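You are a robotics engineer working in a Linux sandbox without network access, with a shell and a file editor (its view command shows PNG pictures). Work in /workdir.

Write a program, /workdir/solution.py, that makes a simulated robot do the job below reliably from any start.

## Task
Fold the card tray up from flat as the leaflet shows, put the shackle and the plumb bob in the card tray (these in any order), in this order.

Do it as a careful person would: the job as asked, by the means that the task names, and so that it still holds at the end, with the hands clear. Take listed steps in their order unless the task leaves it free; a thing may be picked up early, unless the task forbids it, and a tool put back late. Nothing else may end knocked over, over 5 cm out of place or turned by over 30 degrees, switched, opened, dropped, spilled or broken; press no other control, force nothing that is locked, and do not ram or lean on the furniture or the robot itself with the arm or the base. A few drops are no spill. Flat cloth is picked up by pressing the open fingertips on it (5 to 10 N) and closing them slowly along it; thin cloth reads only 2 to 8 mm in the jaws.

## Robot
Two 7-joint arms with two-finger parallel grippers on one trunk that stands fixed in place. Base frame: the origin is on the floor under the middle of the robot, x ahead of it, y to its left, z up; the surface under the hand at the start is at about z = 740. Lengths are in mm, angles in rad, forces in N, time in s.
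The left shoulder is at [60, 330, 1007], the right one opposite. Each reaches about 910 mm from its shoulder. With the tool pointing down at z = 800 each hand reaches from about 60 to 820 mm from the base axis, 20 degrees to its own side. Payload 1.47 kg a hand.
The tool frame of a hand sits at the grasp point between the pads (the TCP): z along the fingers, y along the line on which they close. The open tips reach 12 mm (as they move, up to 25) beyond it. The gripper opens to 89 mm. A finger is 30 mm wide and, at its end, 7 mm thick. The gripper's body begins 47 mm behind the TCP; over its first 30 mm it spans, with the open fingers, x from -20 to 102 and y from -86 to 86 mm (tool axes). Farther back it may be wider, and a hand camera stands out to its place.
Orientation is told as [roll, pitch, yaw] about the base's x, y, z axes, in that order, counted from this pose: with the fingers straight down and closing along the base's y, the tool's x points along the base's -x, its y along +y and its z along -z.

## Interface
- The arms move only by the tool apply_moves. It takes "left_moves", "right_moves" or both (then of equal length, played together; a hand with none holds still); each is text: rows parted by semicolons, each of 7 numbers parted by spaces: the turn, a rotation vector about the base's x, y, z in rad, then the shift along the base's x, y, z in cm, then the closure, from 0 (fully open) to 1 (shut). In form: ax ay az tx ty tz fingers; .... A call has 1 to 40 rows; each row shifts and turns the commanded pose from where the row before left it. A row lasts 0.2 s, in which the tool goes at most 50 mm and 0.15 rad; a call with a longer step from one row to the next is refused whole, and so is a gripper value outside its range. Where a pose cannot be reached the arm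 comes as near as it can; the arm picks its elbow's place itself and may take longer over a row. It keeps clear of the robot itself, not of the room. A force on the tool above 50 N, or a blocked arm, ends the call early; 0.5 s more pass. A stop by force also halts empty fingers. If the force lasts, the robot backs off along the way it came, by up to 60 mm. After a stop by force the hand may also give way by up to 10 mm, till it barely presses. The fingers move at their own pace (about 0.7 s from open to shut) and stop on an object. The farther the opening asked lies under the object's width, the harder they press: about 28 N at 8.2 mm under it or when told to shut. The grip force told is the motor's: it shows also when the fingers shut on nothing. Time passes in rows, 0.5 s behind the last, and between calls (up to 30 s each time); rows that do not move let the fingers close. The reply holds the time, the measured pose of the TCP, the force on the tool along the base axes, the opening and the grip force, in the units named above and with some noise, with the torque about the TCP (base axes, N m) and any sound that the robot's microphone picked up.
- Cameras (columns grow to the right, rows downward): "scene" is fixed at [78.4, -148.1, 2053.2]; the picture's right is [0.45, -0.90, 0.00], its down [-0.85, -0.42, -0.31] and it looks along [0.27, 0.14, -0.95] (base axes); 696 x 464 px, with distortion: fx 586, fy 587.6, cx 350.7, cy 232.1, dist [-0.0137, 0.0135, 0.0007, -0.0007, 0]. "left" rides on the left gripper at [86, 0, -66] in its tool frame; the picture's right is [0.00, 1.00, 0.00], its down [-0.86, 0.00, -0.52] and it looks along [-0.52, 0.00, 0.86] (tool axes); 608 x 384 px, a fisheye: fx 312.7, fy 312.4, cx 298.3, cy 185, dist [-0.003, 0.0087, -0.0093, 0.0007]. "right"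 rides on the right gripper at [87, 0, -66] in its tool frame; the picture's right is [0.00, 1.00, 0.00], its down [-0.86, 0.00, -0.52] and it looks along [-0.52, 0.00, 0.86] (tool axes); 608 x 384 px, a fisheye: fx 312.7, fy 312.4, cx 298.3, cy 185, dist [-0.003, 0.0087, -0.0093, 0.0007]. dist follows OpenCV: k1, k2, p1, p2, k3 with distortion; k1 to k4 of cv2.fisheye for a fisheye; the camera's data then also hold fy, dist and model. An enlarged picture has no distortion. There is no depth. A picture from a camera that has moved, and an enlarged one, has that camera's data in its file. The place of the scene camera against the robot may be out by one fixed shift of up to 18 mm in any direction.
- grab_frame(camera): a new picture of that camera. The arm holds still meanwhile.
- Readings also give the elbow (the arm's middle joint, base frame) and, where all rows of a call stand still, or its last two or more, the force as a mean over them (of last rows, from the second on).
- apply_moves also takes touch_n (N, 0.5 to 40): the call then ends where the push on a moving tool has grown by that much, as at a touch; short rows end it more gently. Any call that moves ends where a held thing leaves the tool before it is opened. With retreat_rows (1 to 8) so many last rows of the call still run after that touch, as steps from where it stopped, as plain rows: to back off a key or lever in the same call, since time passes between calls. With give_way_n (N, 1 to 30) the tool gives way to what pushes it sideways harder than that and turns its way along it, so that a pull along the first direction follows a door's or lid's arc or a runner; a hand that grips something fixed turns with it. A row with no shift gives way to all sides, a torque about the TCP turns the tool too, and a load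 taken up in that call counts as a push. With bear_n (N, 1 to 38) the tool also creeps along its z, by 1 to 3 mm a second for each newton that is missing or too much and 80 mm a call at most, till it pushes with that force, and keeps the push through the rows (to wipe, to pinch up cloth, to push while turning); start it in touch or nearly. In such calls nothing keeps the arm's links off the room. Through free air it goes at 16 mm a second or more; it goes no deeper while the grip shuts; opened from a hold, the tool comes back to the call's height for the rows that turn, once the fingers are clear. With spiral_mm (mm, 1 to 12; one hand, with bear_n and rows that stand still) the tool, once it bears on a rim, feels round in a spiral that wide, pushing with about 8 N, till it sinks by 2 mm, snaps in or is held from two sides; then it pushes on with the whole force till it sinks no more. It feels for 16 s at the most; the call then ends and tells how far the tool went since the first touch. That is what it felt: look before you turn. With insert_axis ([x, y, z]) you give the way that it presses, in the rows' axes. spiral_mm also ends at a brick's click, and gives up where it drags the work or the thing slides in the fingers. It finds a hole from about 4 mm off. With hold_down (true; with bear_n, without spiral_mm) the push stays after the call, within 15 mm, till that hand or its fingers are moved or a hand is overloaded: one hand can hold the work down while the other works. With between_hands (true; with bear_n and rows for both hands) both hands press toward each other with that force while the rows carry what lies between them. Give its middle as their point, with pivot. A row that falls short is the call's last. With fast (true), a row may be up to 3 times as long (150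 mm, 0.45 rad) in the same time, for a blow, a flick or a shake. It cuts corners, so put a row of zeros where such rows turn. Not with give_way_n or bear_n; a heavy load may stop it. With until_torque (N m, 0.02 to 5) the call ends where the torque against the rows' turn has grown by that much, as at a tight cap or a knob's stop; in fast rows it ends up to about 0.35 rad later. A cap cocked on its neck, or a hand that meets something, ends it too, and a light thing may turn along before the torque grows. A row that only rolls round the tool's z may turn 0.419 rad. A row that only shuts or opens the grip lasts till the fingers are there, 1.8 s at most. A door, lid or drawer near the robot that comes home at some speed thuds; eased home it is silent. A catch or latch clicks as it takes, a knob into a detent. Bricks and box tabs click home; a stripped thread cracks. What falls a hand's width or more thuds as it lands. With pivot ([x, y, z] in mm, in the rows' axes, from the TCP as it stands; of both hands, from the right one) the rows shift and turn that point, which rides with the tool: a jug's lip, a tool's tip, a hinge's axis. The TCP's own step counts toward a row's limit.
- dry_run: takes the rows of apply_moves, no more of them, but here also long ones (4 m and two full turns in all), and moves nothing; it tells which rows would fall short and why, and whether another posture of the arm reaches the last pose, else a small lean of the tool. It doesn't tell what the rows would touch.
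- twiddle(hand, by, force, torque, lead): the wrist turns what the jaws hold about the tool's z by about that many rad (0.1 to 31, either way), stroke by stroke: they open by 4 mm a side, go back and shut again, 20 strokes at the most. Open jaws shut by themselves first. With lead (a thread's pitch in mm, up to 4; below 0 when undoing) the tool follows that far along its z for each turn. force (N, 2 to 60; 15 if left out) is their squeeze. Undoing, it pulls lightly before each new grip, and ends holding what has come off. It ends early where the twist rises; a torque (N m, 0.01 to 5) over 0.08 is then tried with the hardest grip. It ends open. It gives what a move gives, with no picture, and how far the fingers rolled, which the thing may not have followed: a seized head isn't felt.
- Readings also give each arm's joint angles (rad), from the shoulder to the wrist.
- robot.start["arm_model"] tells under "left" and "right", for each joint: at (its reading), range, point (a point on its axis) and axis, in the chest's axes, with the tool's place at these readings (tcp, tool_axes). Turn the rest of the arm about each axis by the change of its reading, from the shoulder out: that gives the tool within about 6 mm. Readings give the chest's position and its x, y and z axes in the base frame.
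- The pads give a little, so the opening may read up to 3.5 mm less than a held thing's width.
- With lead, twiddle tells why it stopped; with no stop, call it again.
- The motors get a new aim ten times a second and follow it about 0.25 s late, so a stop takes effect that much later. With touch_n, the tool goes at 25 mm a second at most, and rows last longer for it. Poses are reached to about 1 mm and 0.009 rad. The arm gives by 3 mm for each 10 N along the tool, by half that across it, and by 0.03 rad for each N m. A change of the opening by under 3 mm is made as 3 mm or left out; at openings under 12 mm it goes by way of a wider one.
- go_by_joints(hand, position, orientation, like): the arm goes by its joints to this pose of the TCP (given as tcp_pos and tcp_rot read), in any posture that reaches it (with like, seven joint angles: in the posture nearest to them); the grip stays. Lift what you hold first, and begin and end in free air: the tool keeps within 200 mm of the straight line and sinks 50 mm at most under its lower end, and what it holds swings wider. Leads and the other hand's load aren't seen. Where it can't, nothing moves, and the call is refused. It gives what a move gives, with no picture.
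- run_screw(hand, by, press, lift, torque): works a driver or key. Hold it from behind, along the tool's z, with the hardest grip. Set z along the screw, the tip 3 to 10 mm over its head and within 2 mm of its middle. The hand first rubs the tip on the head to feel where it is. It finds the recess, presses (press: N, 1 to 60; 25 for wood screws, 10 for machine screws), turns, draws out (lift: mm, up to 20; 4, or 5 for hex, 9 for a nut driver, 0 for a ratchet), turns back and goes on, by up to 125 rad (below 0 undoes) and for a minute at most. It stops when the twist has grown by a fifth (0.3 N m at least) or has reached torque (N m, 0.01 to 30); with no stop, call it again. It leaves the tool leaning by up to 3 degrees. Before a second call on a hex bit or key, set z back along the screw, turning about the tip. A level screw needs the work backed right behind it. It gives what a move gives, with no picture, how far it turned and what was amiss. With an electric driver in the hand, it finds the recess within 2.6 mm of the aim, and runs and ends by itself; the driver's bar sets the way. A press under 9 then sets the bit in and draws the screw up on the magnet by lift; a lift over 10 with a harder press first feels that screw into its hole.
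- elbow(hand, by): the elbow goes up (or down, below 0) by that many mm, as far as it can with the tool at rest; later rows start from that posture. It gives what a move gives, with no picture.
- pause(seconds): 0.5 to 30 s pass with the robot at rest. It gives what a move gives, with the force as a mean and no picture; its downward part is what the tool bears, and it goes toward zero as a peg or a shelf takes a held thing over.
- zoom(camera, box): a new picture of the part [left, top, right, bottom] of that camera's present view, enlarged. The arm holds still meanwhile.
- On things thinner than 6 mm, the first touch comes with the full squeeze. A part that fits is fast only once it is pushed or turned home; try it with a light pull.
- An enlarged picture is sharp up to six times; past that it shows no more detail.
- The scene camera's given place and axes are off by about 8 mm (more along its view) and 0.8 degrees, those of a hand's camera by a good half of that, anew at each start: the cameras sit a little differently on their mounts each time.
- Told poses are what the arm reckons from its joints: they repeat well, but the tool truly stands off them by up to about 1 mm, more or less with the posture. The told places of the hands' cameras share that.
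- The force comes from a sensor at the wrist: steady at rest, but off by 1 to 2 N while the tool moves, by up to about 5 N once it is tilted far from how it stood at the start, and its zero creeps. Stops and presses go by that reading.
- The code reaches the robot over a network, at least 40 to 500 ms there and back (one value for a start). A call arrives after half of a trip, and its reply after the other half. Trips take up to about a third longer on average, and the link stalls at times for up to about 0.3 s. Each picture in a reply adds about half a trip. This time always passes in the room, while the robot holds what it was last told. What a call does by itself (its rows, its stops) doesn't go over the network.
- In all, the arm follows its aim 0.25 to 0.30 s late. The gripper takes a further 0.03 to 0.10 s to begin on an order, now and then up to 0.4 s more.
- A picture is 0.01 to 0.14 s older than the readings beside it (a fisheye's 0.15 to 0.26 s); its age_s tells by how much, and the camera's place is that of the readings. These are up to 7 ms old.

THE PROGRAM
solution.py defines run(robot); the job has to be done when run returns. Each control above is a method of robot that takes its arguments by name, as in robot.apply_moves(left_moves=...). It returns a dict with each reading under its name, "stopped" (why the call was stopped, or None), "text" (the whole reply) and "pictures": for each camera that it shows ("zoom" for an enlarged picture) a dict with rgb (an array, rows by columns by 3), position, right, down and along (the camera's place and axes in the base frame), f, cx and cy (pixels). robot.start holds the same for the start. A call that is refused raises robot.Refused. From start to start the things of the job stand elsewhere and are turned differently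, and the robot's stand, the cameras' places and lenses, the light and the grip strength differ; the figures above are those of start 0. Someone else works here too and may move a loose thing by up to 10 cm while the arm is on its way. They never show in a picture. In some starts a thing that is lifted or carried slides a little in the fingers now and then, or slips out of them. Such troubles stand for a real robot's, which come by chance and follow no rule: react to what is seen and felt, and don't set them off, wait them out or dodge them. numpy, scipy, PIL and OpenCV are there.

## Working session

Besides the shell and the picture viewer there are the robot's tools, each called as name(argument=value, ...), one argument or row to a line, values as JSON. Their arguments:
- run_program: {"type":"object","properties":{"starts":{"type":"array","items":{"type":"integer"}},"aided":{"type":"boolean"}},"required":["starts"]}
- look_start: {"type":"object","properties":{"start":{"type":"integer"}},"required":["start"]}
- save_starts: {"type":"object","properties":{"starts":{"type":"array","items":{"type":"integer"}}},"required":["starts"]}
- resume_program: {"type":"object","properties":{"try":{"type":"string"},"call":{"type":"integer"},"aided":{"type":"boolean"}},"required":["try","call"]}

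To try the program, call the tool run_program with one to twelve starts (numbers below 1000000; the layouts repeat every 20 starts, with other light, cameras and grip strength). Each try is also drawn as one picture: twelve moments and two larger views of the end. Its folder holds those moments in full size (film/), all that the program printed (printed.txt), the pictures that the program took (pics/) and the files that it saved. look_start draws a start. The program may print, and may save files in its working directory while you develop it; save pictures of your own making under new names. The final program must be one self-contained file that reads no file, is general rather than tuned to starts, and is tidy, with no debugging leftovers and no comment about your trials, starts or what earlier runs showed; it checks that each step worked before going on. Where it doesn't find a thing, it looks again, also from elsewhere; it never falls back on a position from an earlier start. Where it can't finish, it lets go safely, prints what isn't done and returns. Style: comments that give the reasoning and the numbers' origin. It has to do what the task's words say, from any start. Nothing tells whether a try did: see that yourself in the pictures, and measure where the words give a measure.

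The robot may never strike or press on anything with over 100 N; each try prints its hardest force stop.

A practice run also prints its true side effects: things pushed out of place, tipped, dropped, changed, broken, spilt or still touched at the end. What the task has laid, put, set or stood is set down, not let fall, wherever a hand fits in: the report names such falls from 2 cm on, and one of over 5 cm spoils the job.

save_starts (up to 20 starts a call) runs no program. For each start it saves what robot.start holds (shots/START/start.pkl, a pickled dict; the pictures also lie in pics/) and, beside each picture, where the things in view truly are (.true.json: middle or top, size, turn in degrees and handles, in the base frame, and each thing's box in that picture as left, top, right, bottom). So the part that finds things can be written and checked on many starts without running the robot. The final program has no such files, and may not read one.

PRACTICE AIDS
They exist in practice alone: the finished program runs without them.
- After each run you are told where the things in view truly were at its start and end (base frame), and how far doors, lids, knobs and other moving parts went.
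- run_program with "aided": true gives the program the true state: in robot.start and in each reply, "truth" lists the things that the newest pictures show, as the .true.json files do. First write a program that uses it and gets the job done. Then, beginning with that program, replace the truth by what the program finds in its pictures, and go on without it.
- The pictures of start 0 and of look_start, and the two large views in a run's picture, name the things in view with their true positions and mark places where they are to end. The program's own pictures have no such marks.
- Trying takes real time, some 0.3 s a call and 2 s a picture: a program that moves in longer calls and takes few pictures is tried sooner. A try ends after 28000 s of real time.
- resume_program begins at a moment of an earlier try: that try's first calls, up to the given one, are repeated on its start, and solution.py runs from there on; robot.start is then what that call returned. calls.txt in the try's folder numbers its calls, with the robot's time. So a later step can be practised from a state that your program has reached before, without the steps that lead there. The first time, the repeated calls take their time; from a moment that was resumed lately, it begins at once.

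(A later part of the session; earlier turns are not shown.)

```bash
cd /workdir; cat src/c_plan.py src/d_fold.py
```

```text
# ---------------------------------------------------------------------------------------------
# Where on the table to work

def along_outline(corners, spacing):
    corners = np.asarray(corners, float)
    return np.vstack([np.linspace(a, b, int(np.linalg.norm(b - a) / spacing) + 1, endpoint=False)
                      for a, b in zip(corners, np.roll(corners, -1, 0))])


QUARTER = np.array([(104.5, 85), (101, 113), (87, 138), (58, 138), (51, 193)])
HALF = np.vstack([QUARTER, QUARTER[::-1] * [-1, 1]])
OUTLINE = along_outline(np.vstack([HALF, -HALF]), 22)
NOTCH = np.array([54., 138.])     # the inside corner between an ear's end and the flap's side
SHUT_HALF = np.array([8., 15.])   # shut fingers are 16 by 30 mm at the card's height


class Table:
    """What limits the room on the table. Places are arrays (..., 3) of x, y and yaw."""

    def __init__(self, edge, leaflet, board):
        self.edge = edge          # x of the near edge
        self.leaflet = leaflet    # a frame on the leaflet's foot whose x points into it
        self.board = board

    @staticmethod
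    def spots(places, points):
        return places[..., None, :2] + spin(points, places[..., None, 2])

    def off_leaflet(self, places, points):
        return -spin(self.spots(places, points) - self.leaflet.xy, -self.leaflet.yaw)[..., 0].max(-1)

    def off_board(self, places, points):
        out = np.abs(spin(self.spots(places, points) - self.board.xy, -self.board.yaw)) - BOARD_HALF
        return (np.linalg.norm(np.maximum(out, 0), axis=-1) + np.minimum(out.max(-1), 0)).min(-1)

    def off_edge(self, places, points):
        return self.spots(places, points)[..., 0].min(-1) - self.edge

    def off_shoulder(self, places, points, shoulder=LEFT_SHOULDER):
        return np.linalg.norm(self.spots(places, points) - shoulder, axis=-1).min(-1)

    def room_for_walls(self, places):
        """The least room to spare while the long walls are folded."""
        return np.min([
            self.off_board(places, OUTLINE) - 12,
            self.off_leaflet(places, OUTLINE) - 20,
            self.off_leaflet(places, [(172, -20), (172, 50)]),    # knuckle of the hand at the far wall
            self.off_edge(places, [(-80, 0)]) - 8,                # the near wall is pressed on here
            self.off_shoulder(places, [(-187, 0), (-235, -65)]) - 190,    # right wrist past the left arm
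            REACH - self.off_shoulder(places, [(205, 85)]),       # left wrist, leaning out at the far wall
            REACH - self.off_shoulder(places, [(0, 0)], RIGHT_SHOULDER),
        ], 0)

    def room_for_ends(self, places):
        """The least room to spare while the right end is folded and the tray is turned round."""
        sweep = spin((0, 200), np.arange(0, 200, 8.))
        return np.min([
            self.off_board(places, sweep) - 12,
            self.off_board(places, [(-20, -225), (0, -225), (20, -225)]) - 10,    # finger past the flap
            self.off_leaflet(places, [(176, -150), (135, 0)]),    # hand camera at the far ear
            self.off_edge(places, [(-WALL_HINGE, -EAR_HINGE), (-WALL_HINGE, EAR_HINGE)]) - 5,
            REACH - END_HINGE - self.off_shoulder(places, [(0, 0)], RIGHT_SHOULDER),
            self.off_shoulder(places, [(-116, -114)], RIGHT_SHOULDER) - 395,      # right elbow at the near ear
        ], 0)

    def best_place(self, needed, wanted=None):
        """The place with 10 mm to spare for what is needed (and for what is wanted, if that can be
        had too) that lies nearest to where both arms move most freely."""
        places = np.stack(np.meshgrid(np.arange(300., 600, 5), np.arange(0., 300, 5), np.arange(-16., 17, 4)), -1)
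        places = places.reshape(-1, 3)
        cost = (((places - (440, 150, 4)) / (30, 40, 5)) ** 2).sum(1) + np.minimum(needed(places) - 10, 0) ** 2
        if wanted:
            cost += np.minimum(np.minimum(wanted(places) - 10, 0) ** 2 / 4, 20)
        return places[cost.argmin()]

    def lack_for_fingers(self, places, side):
        """The summed squares of the room that is missing for two fingers in the blank's notches."""
        left = (NOTCH + SHUT_HALF) * (side, 1)
        to_left, to_right = self.off_shoulder(places, [left]), self.off_shoulder(places, [-left], RIGHT_SHOULDER)
        ahead, aside = np.moveaxis(self.spots(places, [left])[..., 0, :] - LEFT_SHOULDER, -1, 0)
        room = [self.off_board(places, [left, -left]) - 30,
                (self.off_leaflet(places, [left, -left]) - 45) * 2,
                (self.off_edge(places, [left, -left]) - 5) * 3,       # past the edge the card sags under a finger
                (to_left - 265) * 2, (to_right - 330) / 2, (REACH - 35 - np.maximum(to_left, to_right)) * 3,
                (places[..., 2] + 80 - np.degrees(np.arctan2(aside, ahead))) * 10,    # the left wrist's range
                (125 - np.abs(places[..., 2] - 24 * side)) * 10]      # the arms would cross
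        return (np.minimum(room, 0) ** 2).sum(0)

    def way_to(self, start, goal):
        """Plans three legs from start to goal (either way round: the blank's ends are alike) that
        keep off the board, the leaflet and the table's edge. Gives the side of the notch that the
        left hand takes, and the places."""
        random = np.random.default_rng(0)
        choices = []
        for turn in wrap(goal[2] - start[2] + np.array([0., 180.])):
            ways = np.repeat(np.linspace(np.r_[start[:2], goal[2] - turn], goal, 4)[None], 2000, 0)
            ways[1:, 1:3, :2] += random.normal(size=(1999, 2, 2)) * random.uniform(0, 70, (1999, 1, 1))
            ways[1:, 1:3, 2] = goal[2] - turn + turn * np.sort(random.uniform(-0.4, 1.4, (1999, 2))).clip(0, 1)
            legs = np.linspace(ways[:, :-1], ways[:, 1:], 5, axis=2)
            room = [self.off_board(legs, OUTLINE) - 20, self.off_leaflet(legs, OUTLINE) - 20,
                    self.off_edge(legs, [(0, 0)]) - 55]
            common = (np.minimum(room, 0) ** 2).sum((0, 2, 3)) / 3 + np.linalg.norm(np.diff(ways, axis=1), axis=-1).sum(1)
            for side in (1, -1):
                cost = common + self.lack_for_fingers(legs, side).max(-1).sum(-1)
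                choices.append((cost.min(), side, ways[cost.argmin()]))
        return min(choices, key=lambda choice: choice[0])[1:]


# ---------------------------------------------------------------------------------------------
# Folding
#
# A crease is springy up to about 15 degrees and keeps about 0.6 of what it is bent beyond that,
# a little more when it is held there. So each panel is bent well past its angle. One shut hand
# always pins the card to the table while the other works, and fingers push with their pads or
# shut against each other, because an open finger curls when it is pushed on its back.


class Folder:
    """The single moves of the folding. Each begins and ends with both hands in the air."""

    def __init__(self, arms):
        self.arms = arms

    def park_left(self, tray):
        self.arms.travel(left=np.r_[360., tray.xy[1] + 300, tray.z + 230, LEFT_YAW, 0, 0, 0])

    def come_over(self, hand, tray, pose, height=HIGH):
        """From the air to 60 mm over a pose, by way of a height that clears the card."""
        self.arms.travel(**{hand: [changed(pose, max(60, tray.z + height - pose[2])), changed(pose, 60)]})

    def pin(self, hand, tray, x, y, yaw, lean, gap=0., force=PIN_FORCE):
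        # A leaning tip hangs lower with its corner, which is 12 mm from its middle at most.
        pose = tray.pose((x, y, CARD + 4 + 12 * sin(np.hypot(*lean))), yaw, lean, gap)
        self.come_over(hand, tray, pose)
        self.arms.move(**{hand: [changed(pose, 10), pose]}, step=25, rest=1)
        self.arms.press([hand], 12)
        self.arms.lean_on(hand, force)

    def let_go(self, tray, height=HIGH):
        self.arms.rise(HANDS, tray.z + height)
        self.park_left(tray)

    def slide(self, tray, side, way):
        """Slides the flat blank through the places of a way. Fingertips on top of it grip it hardly
        better than the table does, so they stand on the table in two opposite notches of its outline.
        They turn with it, square in the notches, so that no corner of the card gets past them."""
        def finger(hand, place, play, z):
            sign = 1 if hand == 'left' else -1
            return Frame(*place, tray.z).pose((*(NOTCH + SHUT_HALF + play) * (side, 1) * sign, z), 90 * sign)

        arms, floor = self.arms, {}
        for hand in HANDS[::-1]:
            self.come_over(hand, tray, finger(hand, way[0], 7, 0), LOW)
        arms.move(*[finger(hand, way[0], 7, 8) for hand in HANDS], step=25, rest=1)
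        for hand in HANDS:
            pose = finger(hand, way[0], 7, 0)
            touched = arms.move(**{hand: changed(pose, -4)}, step=3, touch_n=3)
            # A finger that finds no table is past its edge, and must not catch on that.
            floor[hand] = arms.aim[hand][2] - pose[2] if touched else 0.
            if floor[hand] > 1.5:
                raise Failed('a finger came down on the blank')
            arms.move(**{hand: changed(pose, floor[hand])})
        places = [way[0]] + [place for a, b in zip(way, way[1:]) for place in np.linspace(a, b, 9)[1:]]
        arms.move(*[finger(hand, way[0], 1.2, floor[hand]) for hand in HANDS], step=3)
        arms.move(*[[finger(hand, place, 1.2, floor[hand]) for place in places] for hand in HANDS], step=10, rest=1)
        arms.move(*[finger(hand, way[-1], 5, floor[hand]) for hand in HANDS], step=4)
        self.let_go(tray, LOW)

    def bite(self, hand, pose_at, outward, force):
        """Slides a pad that rests on the table against the card's edge till it bears with that
        force. Gives how much farther in than planned that is; the pad gives about 1 mm for each N."""
        idle, extra = self.arms.force(hand)[:2], 0.
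        for _ in range(5):
            self.arms.move(**{hand: pose_at(extra)}, step=4, rest=3)
            lack = force - (self.arms.force(hand)[:2] - idle) @ outward
            if abs(lack) < 1:
                break
            extra += np.clip(0.9 * lack, -2, 3)
        if lack > force / 2:
            raise Failed('the pad did not meet the edge of the card')
        return extra

    def crease_near_wall(self, tray, harder):
        """No finger gets under flat card. So the right hand pins the near wall, and the left pad
        presses on the blank's far edge and swings the whole blank up by friction. The near wall
        then stands about 20 degrees off the table."""
        def pad(x, z, lean=8):
            return tray.pose((x, 0, z), LEFT_YAW, (lean, 0), 44, side=(1, 0))

        def swung(angle, squeeze):
            radius = 2 * WALL_HINGE + WALL - 0.5 - squeeze
            return pad(radius * cos(angle) - WALL_HINGE, floor + radius * sin(angle), 8 + 0.3 * angle)

        arms = self.arms
        self.pin('right', tray, -80, 0, WALL_YAW, (-15, 0))
        self.come_over('left', tray, pad(113, 7))
        arms.move(left=pad(113, 7), step=25, rest=1)
        floor = 7 - arms.feel_table('left', pad(113, 7)) - 0.3
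        extra = self.bite('left', lambda more: swung(0, 5 + more), spin((1, 0), tray.yaw), 5 + harder)
        arms.move(left=[swung(angle, by + extra) for angle, by in ((3, 6), (8, 9), (15, 10))], step=6)
        arms.move(left=[swung(angle, by + extra) for angle, by in ((25, 10), (35, 9), (45, 8), (55, 7), (66, 7))],
                  step=12, rest=3)
        arms.move(left=[swung(*at) for at in ((50, 8), (35, 6), (20, 4), (10, 0), (8, -12))], step=15)
        self.let_go(tray)

    def crease_far_wall(self, tray):
        """The left hand pins the far wall, and the right pad goes under the raised near wall and
        swings the blank up the other way."""
        def pad(x, z):
            return tray.pose((x, 0, z), WALL_YAW, (-20, 0), 44, side=(-1, 0))

        def swung(angle, squeeze):
            # The near wall's edge leads the floor by 8 degrees and rests 15 mm up the pad.
            radius = 156 - squeeze
            return pad(WALL_HINGE - radius * cos(angle + 8) + 15 * sin(20),
                       CARD / 2 + radius * sin(angle + 8) - 15 * cos(20))

        self.come_over('right', tray, pad(-114, 8))
        self.pin('left', tray, 82, 0, LEFT_YAW, (24, 12))
        self.arms.move(right=pad(-114, 8), step=25, rest=1)
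        self.arms.move(right=[swung(*at) for at in ((0, 3), (5, 4), (15, 5), (25, 5))], step=6)
        self.arms.move(right=[swung(angle, 5) for angle in (35, 45, 55, 62)], step=12, rest=3)
        self.arms.move(right=[swung(*at) for at in ((50, 8), (35, 6), (20, 4), (10, 0), (8, -12))], step=15)
        self.let_go(tray)

    def raise_wall(self, tray, side):
        """A shut finger turns a creased long wall over onto the floor (160 degrees) and bears on
        it; it then springs back to about upright. The finger's back slopes by 23 degrees, so
        that lean sets it plumb. Each hand also leans to its own side to keep off the other arm."""
        worker, yaw, lean = ('left', LEFT_YAW, (23, 22)) if side == FAR else ('right', WALL_YAW, (-27, -14))

        def finger(x, z):
            return tray.pose((side * x, 0, z), yaw, lean, side=(-side, 0), back=TIP)

        def turned(angle):
            if angle <= 85:       # the finger's back pushes the wall's edge
                return finger(WALL_HINGE - 3.5 + WALL * cos(angle), max(13, WALL * sin(angle) - 12))
            # Past upright the tip rides on the wall's outer face, 38 mm from the hinge.
            return finger(WALL_HINGE + 38 * cos(angle) + 1.5 * sin(angle), 4.5 + 38 * sin(angle) - 1.5 * cos(angle))

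        if side == FAR:
            self.pin('right', tray, -14, -5, WALL_YAW, (-24, 0))
            self.come_over(worker, tray, finger(114, 13))
        else:
            self.come_over(worker, tray, finger(114, 13))
            self.pin('left', tray, 14, 5, LEFT_YAW, (10, 22))
        self.arms.move(**{worker: finger(114, 13)}, step=25)
        self.arms.move(**{worker: [turned(angle) for angle in (25, 40, 55, 70, 85, 100, 115, 130, 145, 150)]}, step=8)
        self.arms.move(**{worker: self.arms.aim[worker]}, rest=75, bear_n=20)      # for 15 s
        self.arms.move(**{worker: [turned(140), turned(120), finger(56, 42), finger(75, 48), finger(80, 90)]}, step=10)
        self.let_go(tray)

    def pin_for_end(self, tray, force=30.):
        """The left hand pins the floor with two spread fingers, so that the tray can't turn."""
        self.pin('left', tray, 0, 44, LEFT_YAW, (0, 12), 44, force)

    def turn_ear_in(self, tray, side, top):
        """A shut finger sweeps an ear of the right end round to `top` degrees, from where it
        springs back to about square. It pushes low, 31 mm from the hinge, or the wall would tip."""
        def turned(angle, z=12):
            off = CARD / 2 + TIP * abs(sin(angle)) + 15 * abs(cos(angle))    # the tip is 30 mm wide
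            point = (side * (WALL_HINGE - 31 * sin(angle) + off * cos(angle)),
                     -(EAR_HINGE + 31 * cos(angle) + off * sin(angle)), z)
            # A lean toward the robot as well would stretch the wrist out straight.
            return tray.pose(point, END_YAW, (max(0, 7 * side * cos(angle)), -22))

        entry = tray.pose((side * 116, -114, 12), END_YAW, (0, -22))    # clear of an ear that stands out
        self.come_over('right', tray, entry, LOW)
        self.arms.move(right=entry, step=25)
        self.arms.move(right=[turned(angle) for angle in np.linspace(0, top, 12)], step=10, rest=10)
        self.arms.move(right=[turned(angle) for angle in np.linspace(top, 80, 7)] + [turned(80, 80)], step=15)

    def raise_flap(self, tray, harder):
        """A pad curls the flat flap's end up by friction, goes under it, and stands the flap up."""
        def pad(y, z, lean):
            return tray.pose((0, -y, z), END_YAW, (0, -lean), 44, side=(0, -1))

        def curled(angle, squeeze):
            radius = 50.5 - squeeze
            return pad(BLANK_END - 50.5 + radius * cos(angle), floor + radius * sin(angle), 8)

        self.come_over('right', tray, pad(200, 9, 8))
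        self.arms.move(right=pad(200, 9, 8), step=25, rest=1)
        floor = 9 - self.arms.feel_table('right', pad(200, 9, 8), 14) - 0.3
        extra = self.bite('right', lambda more: curled(0, 3.5 + more), spin((0, -1), tray.yaw), 4.5 + harder)
        for angle, by in ((6, 4.5), (15, 6), (30, 7), (45, 7), (58, 7)):
            self.arms.move(right=curled(angle, by + extra), step=4)
        self.arms.move(right=[curled(45, 5), curled(30, 2), curled(20, -8), pad(198, 4, 20)], step=8)
        over = ((183, 4), (177, 14), (167, 28), (152, 44), (130, 62), (105, 77), (85, 84), (68, 83), (55, 74), (47, 58))
        self.arms.move(right=[pad(y, z, 20) for y, z in over], step=8, rest=2)
        back = ((55, 76), (70, 88), (100, 92), (130, 88), (160, 85), (165, 115))
        self.arms.move(right=[pad(y, z, 20) for y, z in back], step=15)

    def crease_ridge(self, tray):
        """Shut fingers hold the outer wall up and wipe the narrow ridge panel over. Left to itself
        the next crease would take all of the bend, and the tabs would hang over their slots."""
        def finger(y, z, lean):
            return tray.pose((0, -y, z), END_YAW, (0, -lean), side=(0, 1), back=TIP)

        self.arms.travel(right=finger(160, 110, 24))
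        self.arms.move(right=finger(150, 40, 24), step=25)
        wipe = ((120, 40, 24), (100, 44, 24), (92, 52, 24), (88, 57, 24), (84, 57, 22), (81, 55, 18),
                (79, 52, 14), (77, 50, 10), (76, 47, 6), (76, 45, 4))
        self.arms.move(right=[finger(*at) for at in wipe], step=6, rest=4)
        pressed = self.arms.force('right')[2]
        self.arms.move(right=[finger(*at) for at in ((80, 58, 15), (95, 58, 22), (135, 55, 24), (150, 75, 28))], step=10)
        return pressed

    @staticmethod
    def astride(tray, y, z, lean, gap):
        """The right hand astride the right end wall, its outer pad at y."""
        return tray.pose((0, -y, z), END_YAW, (0, -lean), gap, side=(0, -1))

    def roll_over(self, tray):
        """One finger turns the inner wall over and down while the other keeps the outer wall up.
        That one passes the wall's top 6 mm outside of it, so as not to come down on the ridge."""
        def inner(y, z, lean):
            return tray.pose((0, -y, z), END_YAW, (0, -lean), 48, side=(0, 1), back=TIP)

        self.arms.move(right=inner(150, 80, 30), rest=2)
        over = ((115, 80, 30), (90, 82, 30), (68, 78, 30), (55, 70, 26), (47, 57, 15))
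        self.arms.move(right=[inner(*at) for at in over], step=8)
        down = ((97, 37, 8, 43), (92, 27, 4, 35), (91, 10, 0, 28))
        self.arms.move(right=[self.astride(tray, *at) for at in down], step=5, rest=1)

    def straddle(self, tray):
        """From the air to where roll_over ends, for an end wall that stays folded by itself."""
        self.come_over('right', tray, self.astride(tray, 96, 10, 0, 34))
        self.arms.move(right=[self.astride(tray, *at) for at in ((96, 24, 0, 34), (93, 10, 0, 28))], step=8, rest=1)

    def latch(self, tray):
        """The hand rises as it shuts, so the pad lifts the tabs over the floor instead of wedging
        them. Sinking again with a light grip it draws them into the slots, where they click."""
        arms, before = self.arms, self.arms.clicks
        with self.on_wall():
            for y, z, gap in ((91, 11, 25), (91, 14, 21), (91, 18, 17), (91, 22, 13), (90.5, 26, 9), (90.5, 27, 5.5)):
                arms.move(right=self.astride(tray, y, z, 0, gap), step=1.5, rest=2)
            for z in (16, 12, 8, 5, 2, -1, -4):       # the last of these only bend the arm
                arms.move(right=self.astride(tray, 90.5, z, 0, 5.5), step=2, rest=2)
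                if arms.clicks > before or arms.force('right')[2] > 28:
                    break
            arms.move(right=self.astride(tray, 90.5, 14, 0, 5.5), step=4)

    def square_ridge(self, tray):
        """The tabs click with the ridge still 10 degrees up; shut fingers press it level."""
        pose = tray.pose((0, -END_HINGE + 4.5, 58), END_YAW)
        self.arms.move(right=changed(pose, 15), rest=4)
        self.arms.move(right=pose, step=8, rest=1)
        for force in (10, 17, 24):
            self.arms.press(['right'], force)

    def carry(self, tray, grip, place):
        """Lifts the tray a little by the wall that the right hand is astride of, and sets it down
        at the place. The creases are far stiffer than the card is heavy."""
        arms = self.arms
        held_at = spin(grip[:2] - tray.xy, -tray.yaw)
        way = np.linspace(np.r_[tray.xy, tray.yaw], place, 25)
        poses = [np.r_[at[:2] + spin(held_at, at[2]), grip[2] + 10, grip[3] + at[2] - tray.yaw, grip[4:]] for at in way]
        with self.on_wall():
            arms.move(right=grip, step=2, rest=4)
            if not 1 < arms.gap('right') < 14:
                raise Failed('the fingers did not close on the wall')
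            arms.move(right=poses[0], step=5)
            arms.move(right=poses, rest=2)
            arms.move(right=changed(poses[-1], -10), step=3, touch_n=5)

    def shift(self, tray, place):
        """Moves the tray by its far wall, which is the first to stand."""
        grip = tray.pose((WALL_HINGE, 0, 18), WALL_YAW, gap=40)
        self.come_over('right', tray, grip)
        self.arms.move(right=grip, step=10)
        self.carry(tray, changed(grip, gap=0), place)

    def turn_round(self, tray, place):
        """Sets the tray down at the place with its finished right end to the left."""
        self.straddle(tray)
        self.arms.move(right=self.astride(tray, 90.5, 12, 0, 16), step=2, rest=2)
        self.carry(tray, self.astride(tray, 88, 12, 0, 5), place + (0, 0, 180))

    @contextlib.contextmanager
    def on_wall(self):
        """Whatever happens while the right hand grips a wall, it opens before it rises."""
        try:
            yield
        finally:
            self.arms.move(right=changed(self.arms.aim['right'], gap=34), rest=3)
            self.arms.rise(['right'], TABLE_Z + LOW)
```

```bash
cd /workdir; cat src/e_load.py src/f_job.py
```

```text
# ---------------------------------------------------------------------------------------------
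# Loading

# Each thing lies across the tray, whose inside is 110 by 158 mm. width: between the pads;
# offset: from the thing's middle to its frame; head: the side that its pin's head stands out to;
# berth: how far from the tray's middle it goes; lean: of the hand, away from the end wall.
Kind = collections.namedtuple('Kind', 'name faces brass width offset head berth lean')
KINDS = (Kind('shackle', shackle_faces, False, 45, 0, -1, 21, 0),
         Kind('plumb bob', bob_faces, True, 28, 5, 1, 38, 8))
TIPS_UP = 2.5                     # fingertips over what a thing lies on
CARRY = 66.                       # a carried thing's height: 14 mm over the tray's walls


class Loader:
    """Takes a thing with the right hand and sets it down in the tray."""

    def __init__(self, arms):
        self.arms = arms

    @staticmethod
    def grip(kind, at):
        """The pose that holds a thing across its middle. Of the two yaws that do so, this one is
        farther from the ends of the wrist's range."""
        return at.pose((0, 0, TIPS_UP), wrap(at.yaw + 130, 180) - 130 - at.yaw, gap=kind.width)

    def hover(self, kind, at):
        """Comes to where the hand's camera has the thing in the middle of its picture."""
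        pose = changed(self.grip(kind, at), 75, OPEN)
        self.arms.fly('right', changed(pose, 60))
        self.arms.travel(right=pose)

    def take(self, kind, at):
        arms = self.arms
        pose = changed(self.grip(kind, at), gap=kind.width + 22)
        arms.move(right=changed(pose, 60), rest=1)
        if arms.move(right=pose, step=5, touch_n=6):
            if arms.aim['right'][2] - pose[2] > BOARD_THICK:      # a finger on the board's rim does no harm
                raise Failed('a finger met something beside the ' + kind.name)
            pose = changed(arms.aim['right'], 2)
        arms.move(right=changed(pose, gap=kind.width - 14), rest=4)
        if not self.holds(kind):
            raise Failed('the fingers did not close on the ' + kind.name)
        arms.carrying = True

    def holds(self, kind):
        return abs(self.arms.gap('right') - kind.width + 2) < 6    # the pads give about 2 mm

    def bring(self, kind, at, tray, half):
        """Carries the held thing over the left (1) or right (-1) half of the tray; with half 0,
        over the one that its head points to. Gives the thing's frame there."""
        arms = self.arms
        held = arms.aim['right']
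        yaw = wrap(tray.yaw + 130, 180) - 130
        facing = np.sign(cos(at.yaw + yaw - held[3] - tray.yaw))
        half = half or facing * kind.head
        spot = np.array([facing * kind.offset, half * kind.berth, CARRY])
        over = tray.pose(spot + (0, 0, TIPS_UP), yaw - tray.yaw, (0, -half * kind.lean), kind.width)
        over = changed(over, gap=held[6])
        lifted = changed(held, CARRY - (at.z - tray.z))
        arms.move(right=lifted, step=15)
        # First toward the robot, then along the table: that way passes in front of the leaflet.
        # The hand turns only over the tray, where that can't take its elbow outward.
        arms.move(right=[np.r_[min(lifted[0], over[0] + 120), lifted[1:]], np.r_[over[:3], lifted[3:]], over], step=30, rest=2)
        if not self.holds(kind):
            arms.carrying = False
            raise Failed('the ' + kind.name + ' slipped out')
        x, y, z = tray.to_base(spot)
        return Frame(x, y, tray.yaw + 90 - 90 * facing, z)

    def lower(self, depth, shift=(0, 0)):
        """Shifts the held thing and lowers it till it touches. Gives how far it sank."""
        over = self.arms.aim['right'] + np.r_[shift, np.zeros(5)]
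        self.arms.move(right=over, step=10)
        self.arms.move(right=[changed(over, 15 - depth), changed(over, -6 - depth)], step=4, touch_n=3)
        return over[2] - self.arms.aim['right'][2]

    def release(self):
        """The fingers open only a little, to keep off the tray's walls and what lies in it."""
        self.arms.carrying = False
        self.arms.move(right=changed(self.arms.aim['right'], gap=self.arms.gap('right') + 10), rest=3)
        self.arms.rise(['right'], TABLE_Z + HIGH)


# ---------------------------------------------------------------------------------------------
# The job

# Views of the whole table: the camera's x, y and height, and the hand's lean. They keep the
# fingers above the leaflet, which is 270 mm tall, and fill in what the fingers hide in each other.
OVERVIEW = ((520, -160, 430, -35), (540, -160, 410, -19), (480, 0, 390, -10), (540, 150, 410, -19), (520, 150, 430, -35))
WIDER_OVERVIEW = ((500, 230, 410, -19), (500, 0, 430, -42), (560, -300, 410, -19))
SEEN = 0.42                       # a thing in view matches by 0.6 or more, anything else by about 0.3
TRAY_SEEN = 0.5                   # the tray matches by 0.8, and by 0.65 with both things in it


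class Job:
    """Does the steps in order, and looks after each whether it worked."""

    def __init__(self, robot):
        self.robot, self.arms, self.eyes = robot, Arms(robot), Eyes()
        self.folder, self.loader = Folder(self.arms), Loader(self.arms)
        self.table = self.shape = None
        self.views = []           # the newest pictures of the tray
        self.folded = False
        self.missing = KINDS

    @property
    def tray(self):
        return Frame(*self.shape[:3], TABLE_Z)

    def grab(self):
        return self.robot.grab_frame(camera='right')['pictures']['right']

    def picture(self, x, y, height, lean=0., yaw=END_YAW):
        """A picture with the camera at that height over (x, y)."""
        self.arms.fly('right', np.r_[(x, y, TABLE_Z + height) - tool_axes(yaw, lean) @ CAMERA, yaw, lean, 0, OPEN])
        return self.grab()

    def picture_of(self, spot):
        """The camera is tilted by 31 degrees; a lean of 19 puts the spot well above the fingers in
        the picture. Far spots are seen aslant, which keeps the hand off the leaflet."""
        x = min(spot[0] + 10, 560)
        return self.picture(x, spot[1], 320, -19 - np.degrees(np.arctan2(spot[0] + 10 - x, 320)))

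    def pictures_of_tray(self):
        """One from above for the tray's place, and one from aslant for the angles of its panels."""
        return [self.picture_of(self.shape), self.picture(*self.shape[:2] + (120, -100), 260)]

    def survey(self):
        """Finds everything, and how the camera sits on its mount."""
        self.arms.fly('left', np.r_[360., 420, TABLE_Z + 310, LEFT_YAW, 0, 0, 0])
        self.folder.park_left(Frame(400, 200, 0, TABLE_Z))
        pictures = []
        for views in (OVERVIEW, WIDER_OVERVIEW):
            pictures += [self.picture(*view) for view in views]
            self.shape = self.eyes.find_blank(pictures)
            if self.shape is not None and self.eyes.find_board(pictures, self.shape):
                break
        else:
            raise Failed('the flat blank or the board is not in sight')
        above = np.clip(self.shape[:2], (400, -100), (470, 140))      # in easy reach and clear of the left arm
        around = [self.picture(*above - spin((CAMERA[0], 0), yaw), 346, 0, yaw) for yaw in (-30, -105, -180, -255)]
        self.views = self.pictures_of_tray()
        self.shape = self.eyes.calibrate(around + self.views, self.shape)
        self.table = self.eyes.find_table(pictures + around)
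        self.look()

    def face_tray(self):
        """Names the tray's sides and ends by where they are now."""
        if abs(wrap(self.shape[2])) > 90:
            self.shape = self.shape[TURNED_ROUND]
        self.shape[2] = wrap(self.shape[2], 180)

    def look(self, **creases):
        """Measures the tray anew. If it isn't where it was left, the search widens."""
        elsewhere = [OVERVIEW[1:4], WIDER_OVERVIEW]
        for _ in range(5):
            self.face_tray()
            self.views = self.pictures_of_tray()
            shape, match = self.eyes.find_tray(self.views, self.shape, **creases)
            if match > TRAY_SEEN and (np.abs(shape - self.shape)[:3] < 40).all():
                self.shape = shape
                return
            if match < TRAY_SEEN and elsewhere:
                found = [self.eyes.find_tray([self.picture(*view)], self.shape) for view in elsewhere.pop(0)]
                shape, match = max(found, key=lambda result: result[1])
            if match > TRAY_SEEN:     # creases are measured only in pictures that are aimed at the tray
                self.shape[:3] = shape[:3]
        raise Failed('the tray is not in sight')

    def let_go(self):
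        """Sets down what is held, and lifts both hands clear."""
        arms = self.arms
        if arms.carrying:
            self.loader.lower(arms.aim['right'][2] - TABLE_Z - finger_reach(0))
            self.loader.release()
        if arms.leaning:          # the pin stays till the other hand is clear of the springy card
            with contextlib.suppress(Failed):
                arms.lean_on(arms.leaning, 15)
                arms.rise(set(HANDS) - {arms.leaning}, TABLE_Z + HIGH)
        arms.rise(HANDS, TABLE_Z + HIGH)

    def attempt(self, act, *arguments):
        """A move that goes wrong is broken off; the next look tells what it has left."""
        try:
            act(*arguments)
        except Failed as error:
            print('Broken off:', error)
            self.let_go()
            self.folder.park_left(self.tray)

    def repeat(self, trouble, act, done, **creases):
        """Does a step, again and harder if need be, till the pictures show that it is done."""
        for harder in range(4):
            self.place_tray()
            self.attempt(act, harder)
            self.look(**creases)
            if done():
                return
        raise Failed(trouble)

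    def place_tray(self):
        """Brings the tray to where there is room for the next steps, unless it is there."""
        def bring():
            if self.shape[WALLS[FAR]] > 60:
                self.folder.shift(self.tray, goal)
                self.shape[:3] = goal
            else:
                side, way = self.table.way_to(self.shape[:3], goal)
                self.folder.slide(self.tray, side, way)
                if abs(way[0, 2] - self.shape[2]) > 90:
                    self.shape = self.shape[TURNED_ROUND]
                self.shape[:3] = goal

        room = self.table.room_for_ends if self.shape[WALLS[NEAR]] > 60 else self.table.room_for_walls
        goal = self.table.best_place(room, self.table.room_for_ends)
        for tries in itertools.count():
            if (np.abs(self.shape[:3] - goal) < (30, 40, 6)).all() and room(self.shape[:3]) > min(room(goal) - 8, 2):
                return
            if tries == 5:
                raise Failed('the tray could not be brought to a free place')
            self.attempt(bring)
            self.look()

    def fold(self):
        def turn_round(_):
            goal = self.table.best_place(self.table.room_for_ends)
            self.folder.turn_round(self.tray, goal)
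            self.shape[:3] = goal + (0, 0, 180)

        # A crease that took stands at about 20 degrees, a raised wall at 95.
        self.repeat('the near wall takes no crease', lambda harder: self.folder.crease_near_wall(self.tray, harder),
                    lambda: self.shape[WALLS[NEAR]] > 10, walls=[NEAR])
        self.repeat('the far wall takes no crease', lambda _: self.folder.crease_far_wall(self.tray),
                    lambda: self.shape[WALLS[FAR]] > 8, walls=WALLS)
        for side in WALLS:
            self.repeat('a long wall does not stand', lambda _: self.folder.raise_wall(self.tray, side),
                        lambda: self.shape[WALLS[side]] > 85, walls=[side])
        self.fold_end()
        self.repeat('the tray could not be turned round', turn_round, lambda: self.shape[FLAPS[LEFT][0]] > 80)
        self.fold_end()
        self.folded = True

    def fold_end(self):
        """Folds the right end: the ears in, then the end wall up, over them and into its slots."""
        def open_ears():
            return [side for side in WALLS if self.shape[EARS[side, RIGHT]] < 78]

        def turn_ears(harder):
            folder.pin_for_end(self.tray)
            for side in open_ears():
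                folder.turn_ear_in(self.tray, side, 160 + 3 * harder)
            folder.let_go(self.tray)

        def raise_flap(harder):
            folder.pin_for_end(self.tray)
            folder.raise_flap(self.tray, harder)
            folder.let_go(self.tray)

        def close_flap(_):
            folder.pin_for_end(self.tray, PIN_FORCE)
            if self.shape[FLAPS[RIGHT]].sum() > 235:      # of 270: it is wedged short of the slots
                folder.straddle(self.tray)
            else:
                folder.crease_ridge(self.tray)
                folder.roll_over(self.tray)
            folder.latch(self.tray)
            if self.arms.clicks > clicks:
                folder.square_ridge(self.tray)
            folder.let_go(self.tray)

        folder, clicks, outer = self.folder, self.arms.clicks, FLAPS[RIGHT][0]
        self.repeat('an ear does not stay in', turn_ears, lambda: not open_ears(), ears=WALLS)
        self.shape[list(WALLS.values())] = 89.    # the ears have drawn the walls upright
        self.repeat('an end flap does not rise', raise_flap, lambda: self.shape[outer] > 33, flap=True)
        self.repeat('the tabs do not click into their slots', close_flap,
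                    lambda: self.arms.clicks > clicks and self.shape[outer] > 80, flap=True)
        self.shape[FLAPS[RIGHT]] = FLAP_STAGES[-1]

    def load(self):
        def put_in(kind, half):
            at = self.pick_up(kind)
            held = self.loader.bring(kind, at, self.tray, half)
            # It may have slid in the fingers, and then it would come down on a wall.
            seen, match = self.eyes.find_thing(self.grab(), kind, held.xy, 20, held.z)
            slid = spin(seen.xy - held.xy, -held.yaw)[0] if match > SEEN else 0.
            self.loader.lower(CARRY - CARD, spin((-np.clip(slid, -30, 30), 0), held.yaw))
            self.loader.release()

        inside = {}
        for turn in range(9):
            self.missing = [kind for kind in KINDS if kind not in inside]
            if not self.missing:
                return
            # In turns, because one thing may be in the way of the other.
            self.attempt(put_in, self.missing[turn % len(self.missing)], -np.sign(sum(inside.values())))
            self.look()
            inside = self.contents()
        raise Failed('a thing could not be put in')

    def contents(self):
        """The things that lie in the tray, each with its place along it."""
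        inside = {}
        for kind in KINDS:
            at, match = self.eyes.find_thing(self.views[0], kind, self.tray.xy, 70, TABLE_Z + CARD)
            place = spin(at.xy - self.tray.xy, -self.tray.yaw)
            if match > SEEN and (np.abs(place) < (45, 70)).all():
                inside[kind] = place[1]
        return inside

    def lying(self, picture, kind, spot, radius):
        """The frame of a thing that lies on the board or on the table, or None."""
        at, match = self.eyes.find_thing(picture, kind, spot, radius, TABLE_Z + BOARD_THICK)
        if self.table.off_board(np.r_[at.xy, 0], [(0, 0)]) > 0:
            at, match = self.eyes.find_thing(picture, kind, at.xy, 20, TABLE_Z)
        return at if match > SEEN else None

    def pick_up(self, kind):
        """Finds a thing, from the board to the tray, and grips it once it lies still under the hand."""
        board = self.table.board.xy
        for spot in (board, (board + self.tray.xy) / 2, board + (90, -90), board - (70, 90), self.tray.xy):
            at = self.lying(self.picture_of(spot), kind, spot, 170)
            for _ in range(3):
                if at is None:
                    break
                self.loader.hover(kind, at)
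                before, at = at, self.lying(self.grab(), kind, at.xy, 110)
                if at and np.linalg.norm(at.xy - before.xy) < 15 and abs(wrap(at.yaw - before.yaw)) < 15:
                    self.loader.take(kind, at)
                    return at
        raise Failed('the %s is not in sight' % kind.name)


def run(robot):
    job = Job(robot)
    try:
        job.survey()
        job.fold()
        job.load()
    except (Failed, robot.Refused) as error:
        left = ['the tray is not folded'] * (not job.folded) + ['the %s is not in it' % kind.name for kind in job.missing]
        print('Not done: %s (%s).' % (', '.join(left), error))
        with contextlib.suppress(Failed, robot.Refused):
            job.let_go()
```

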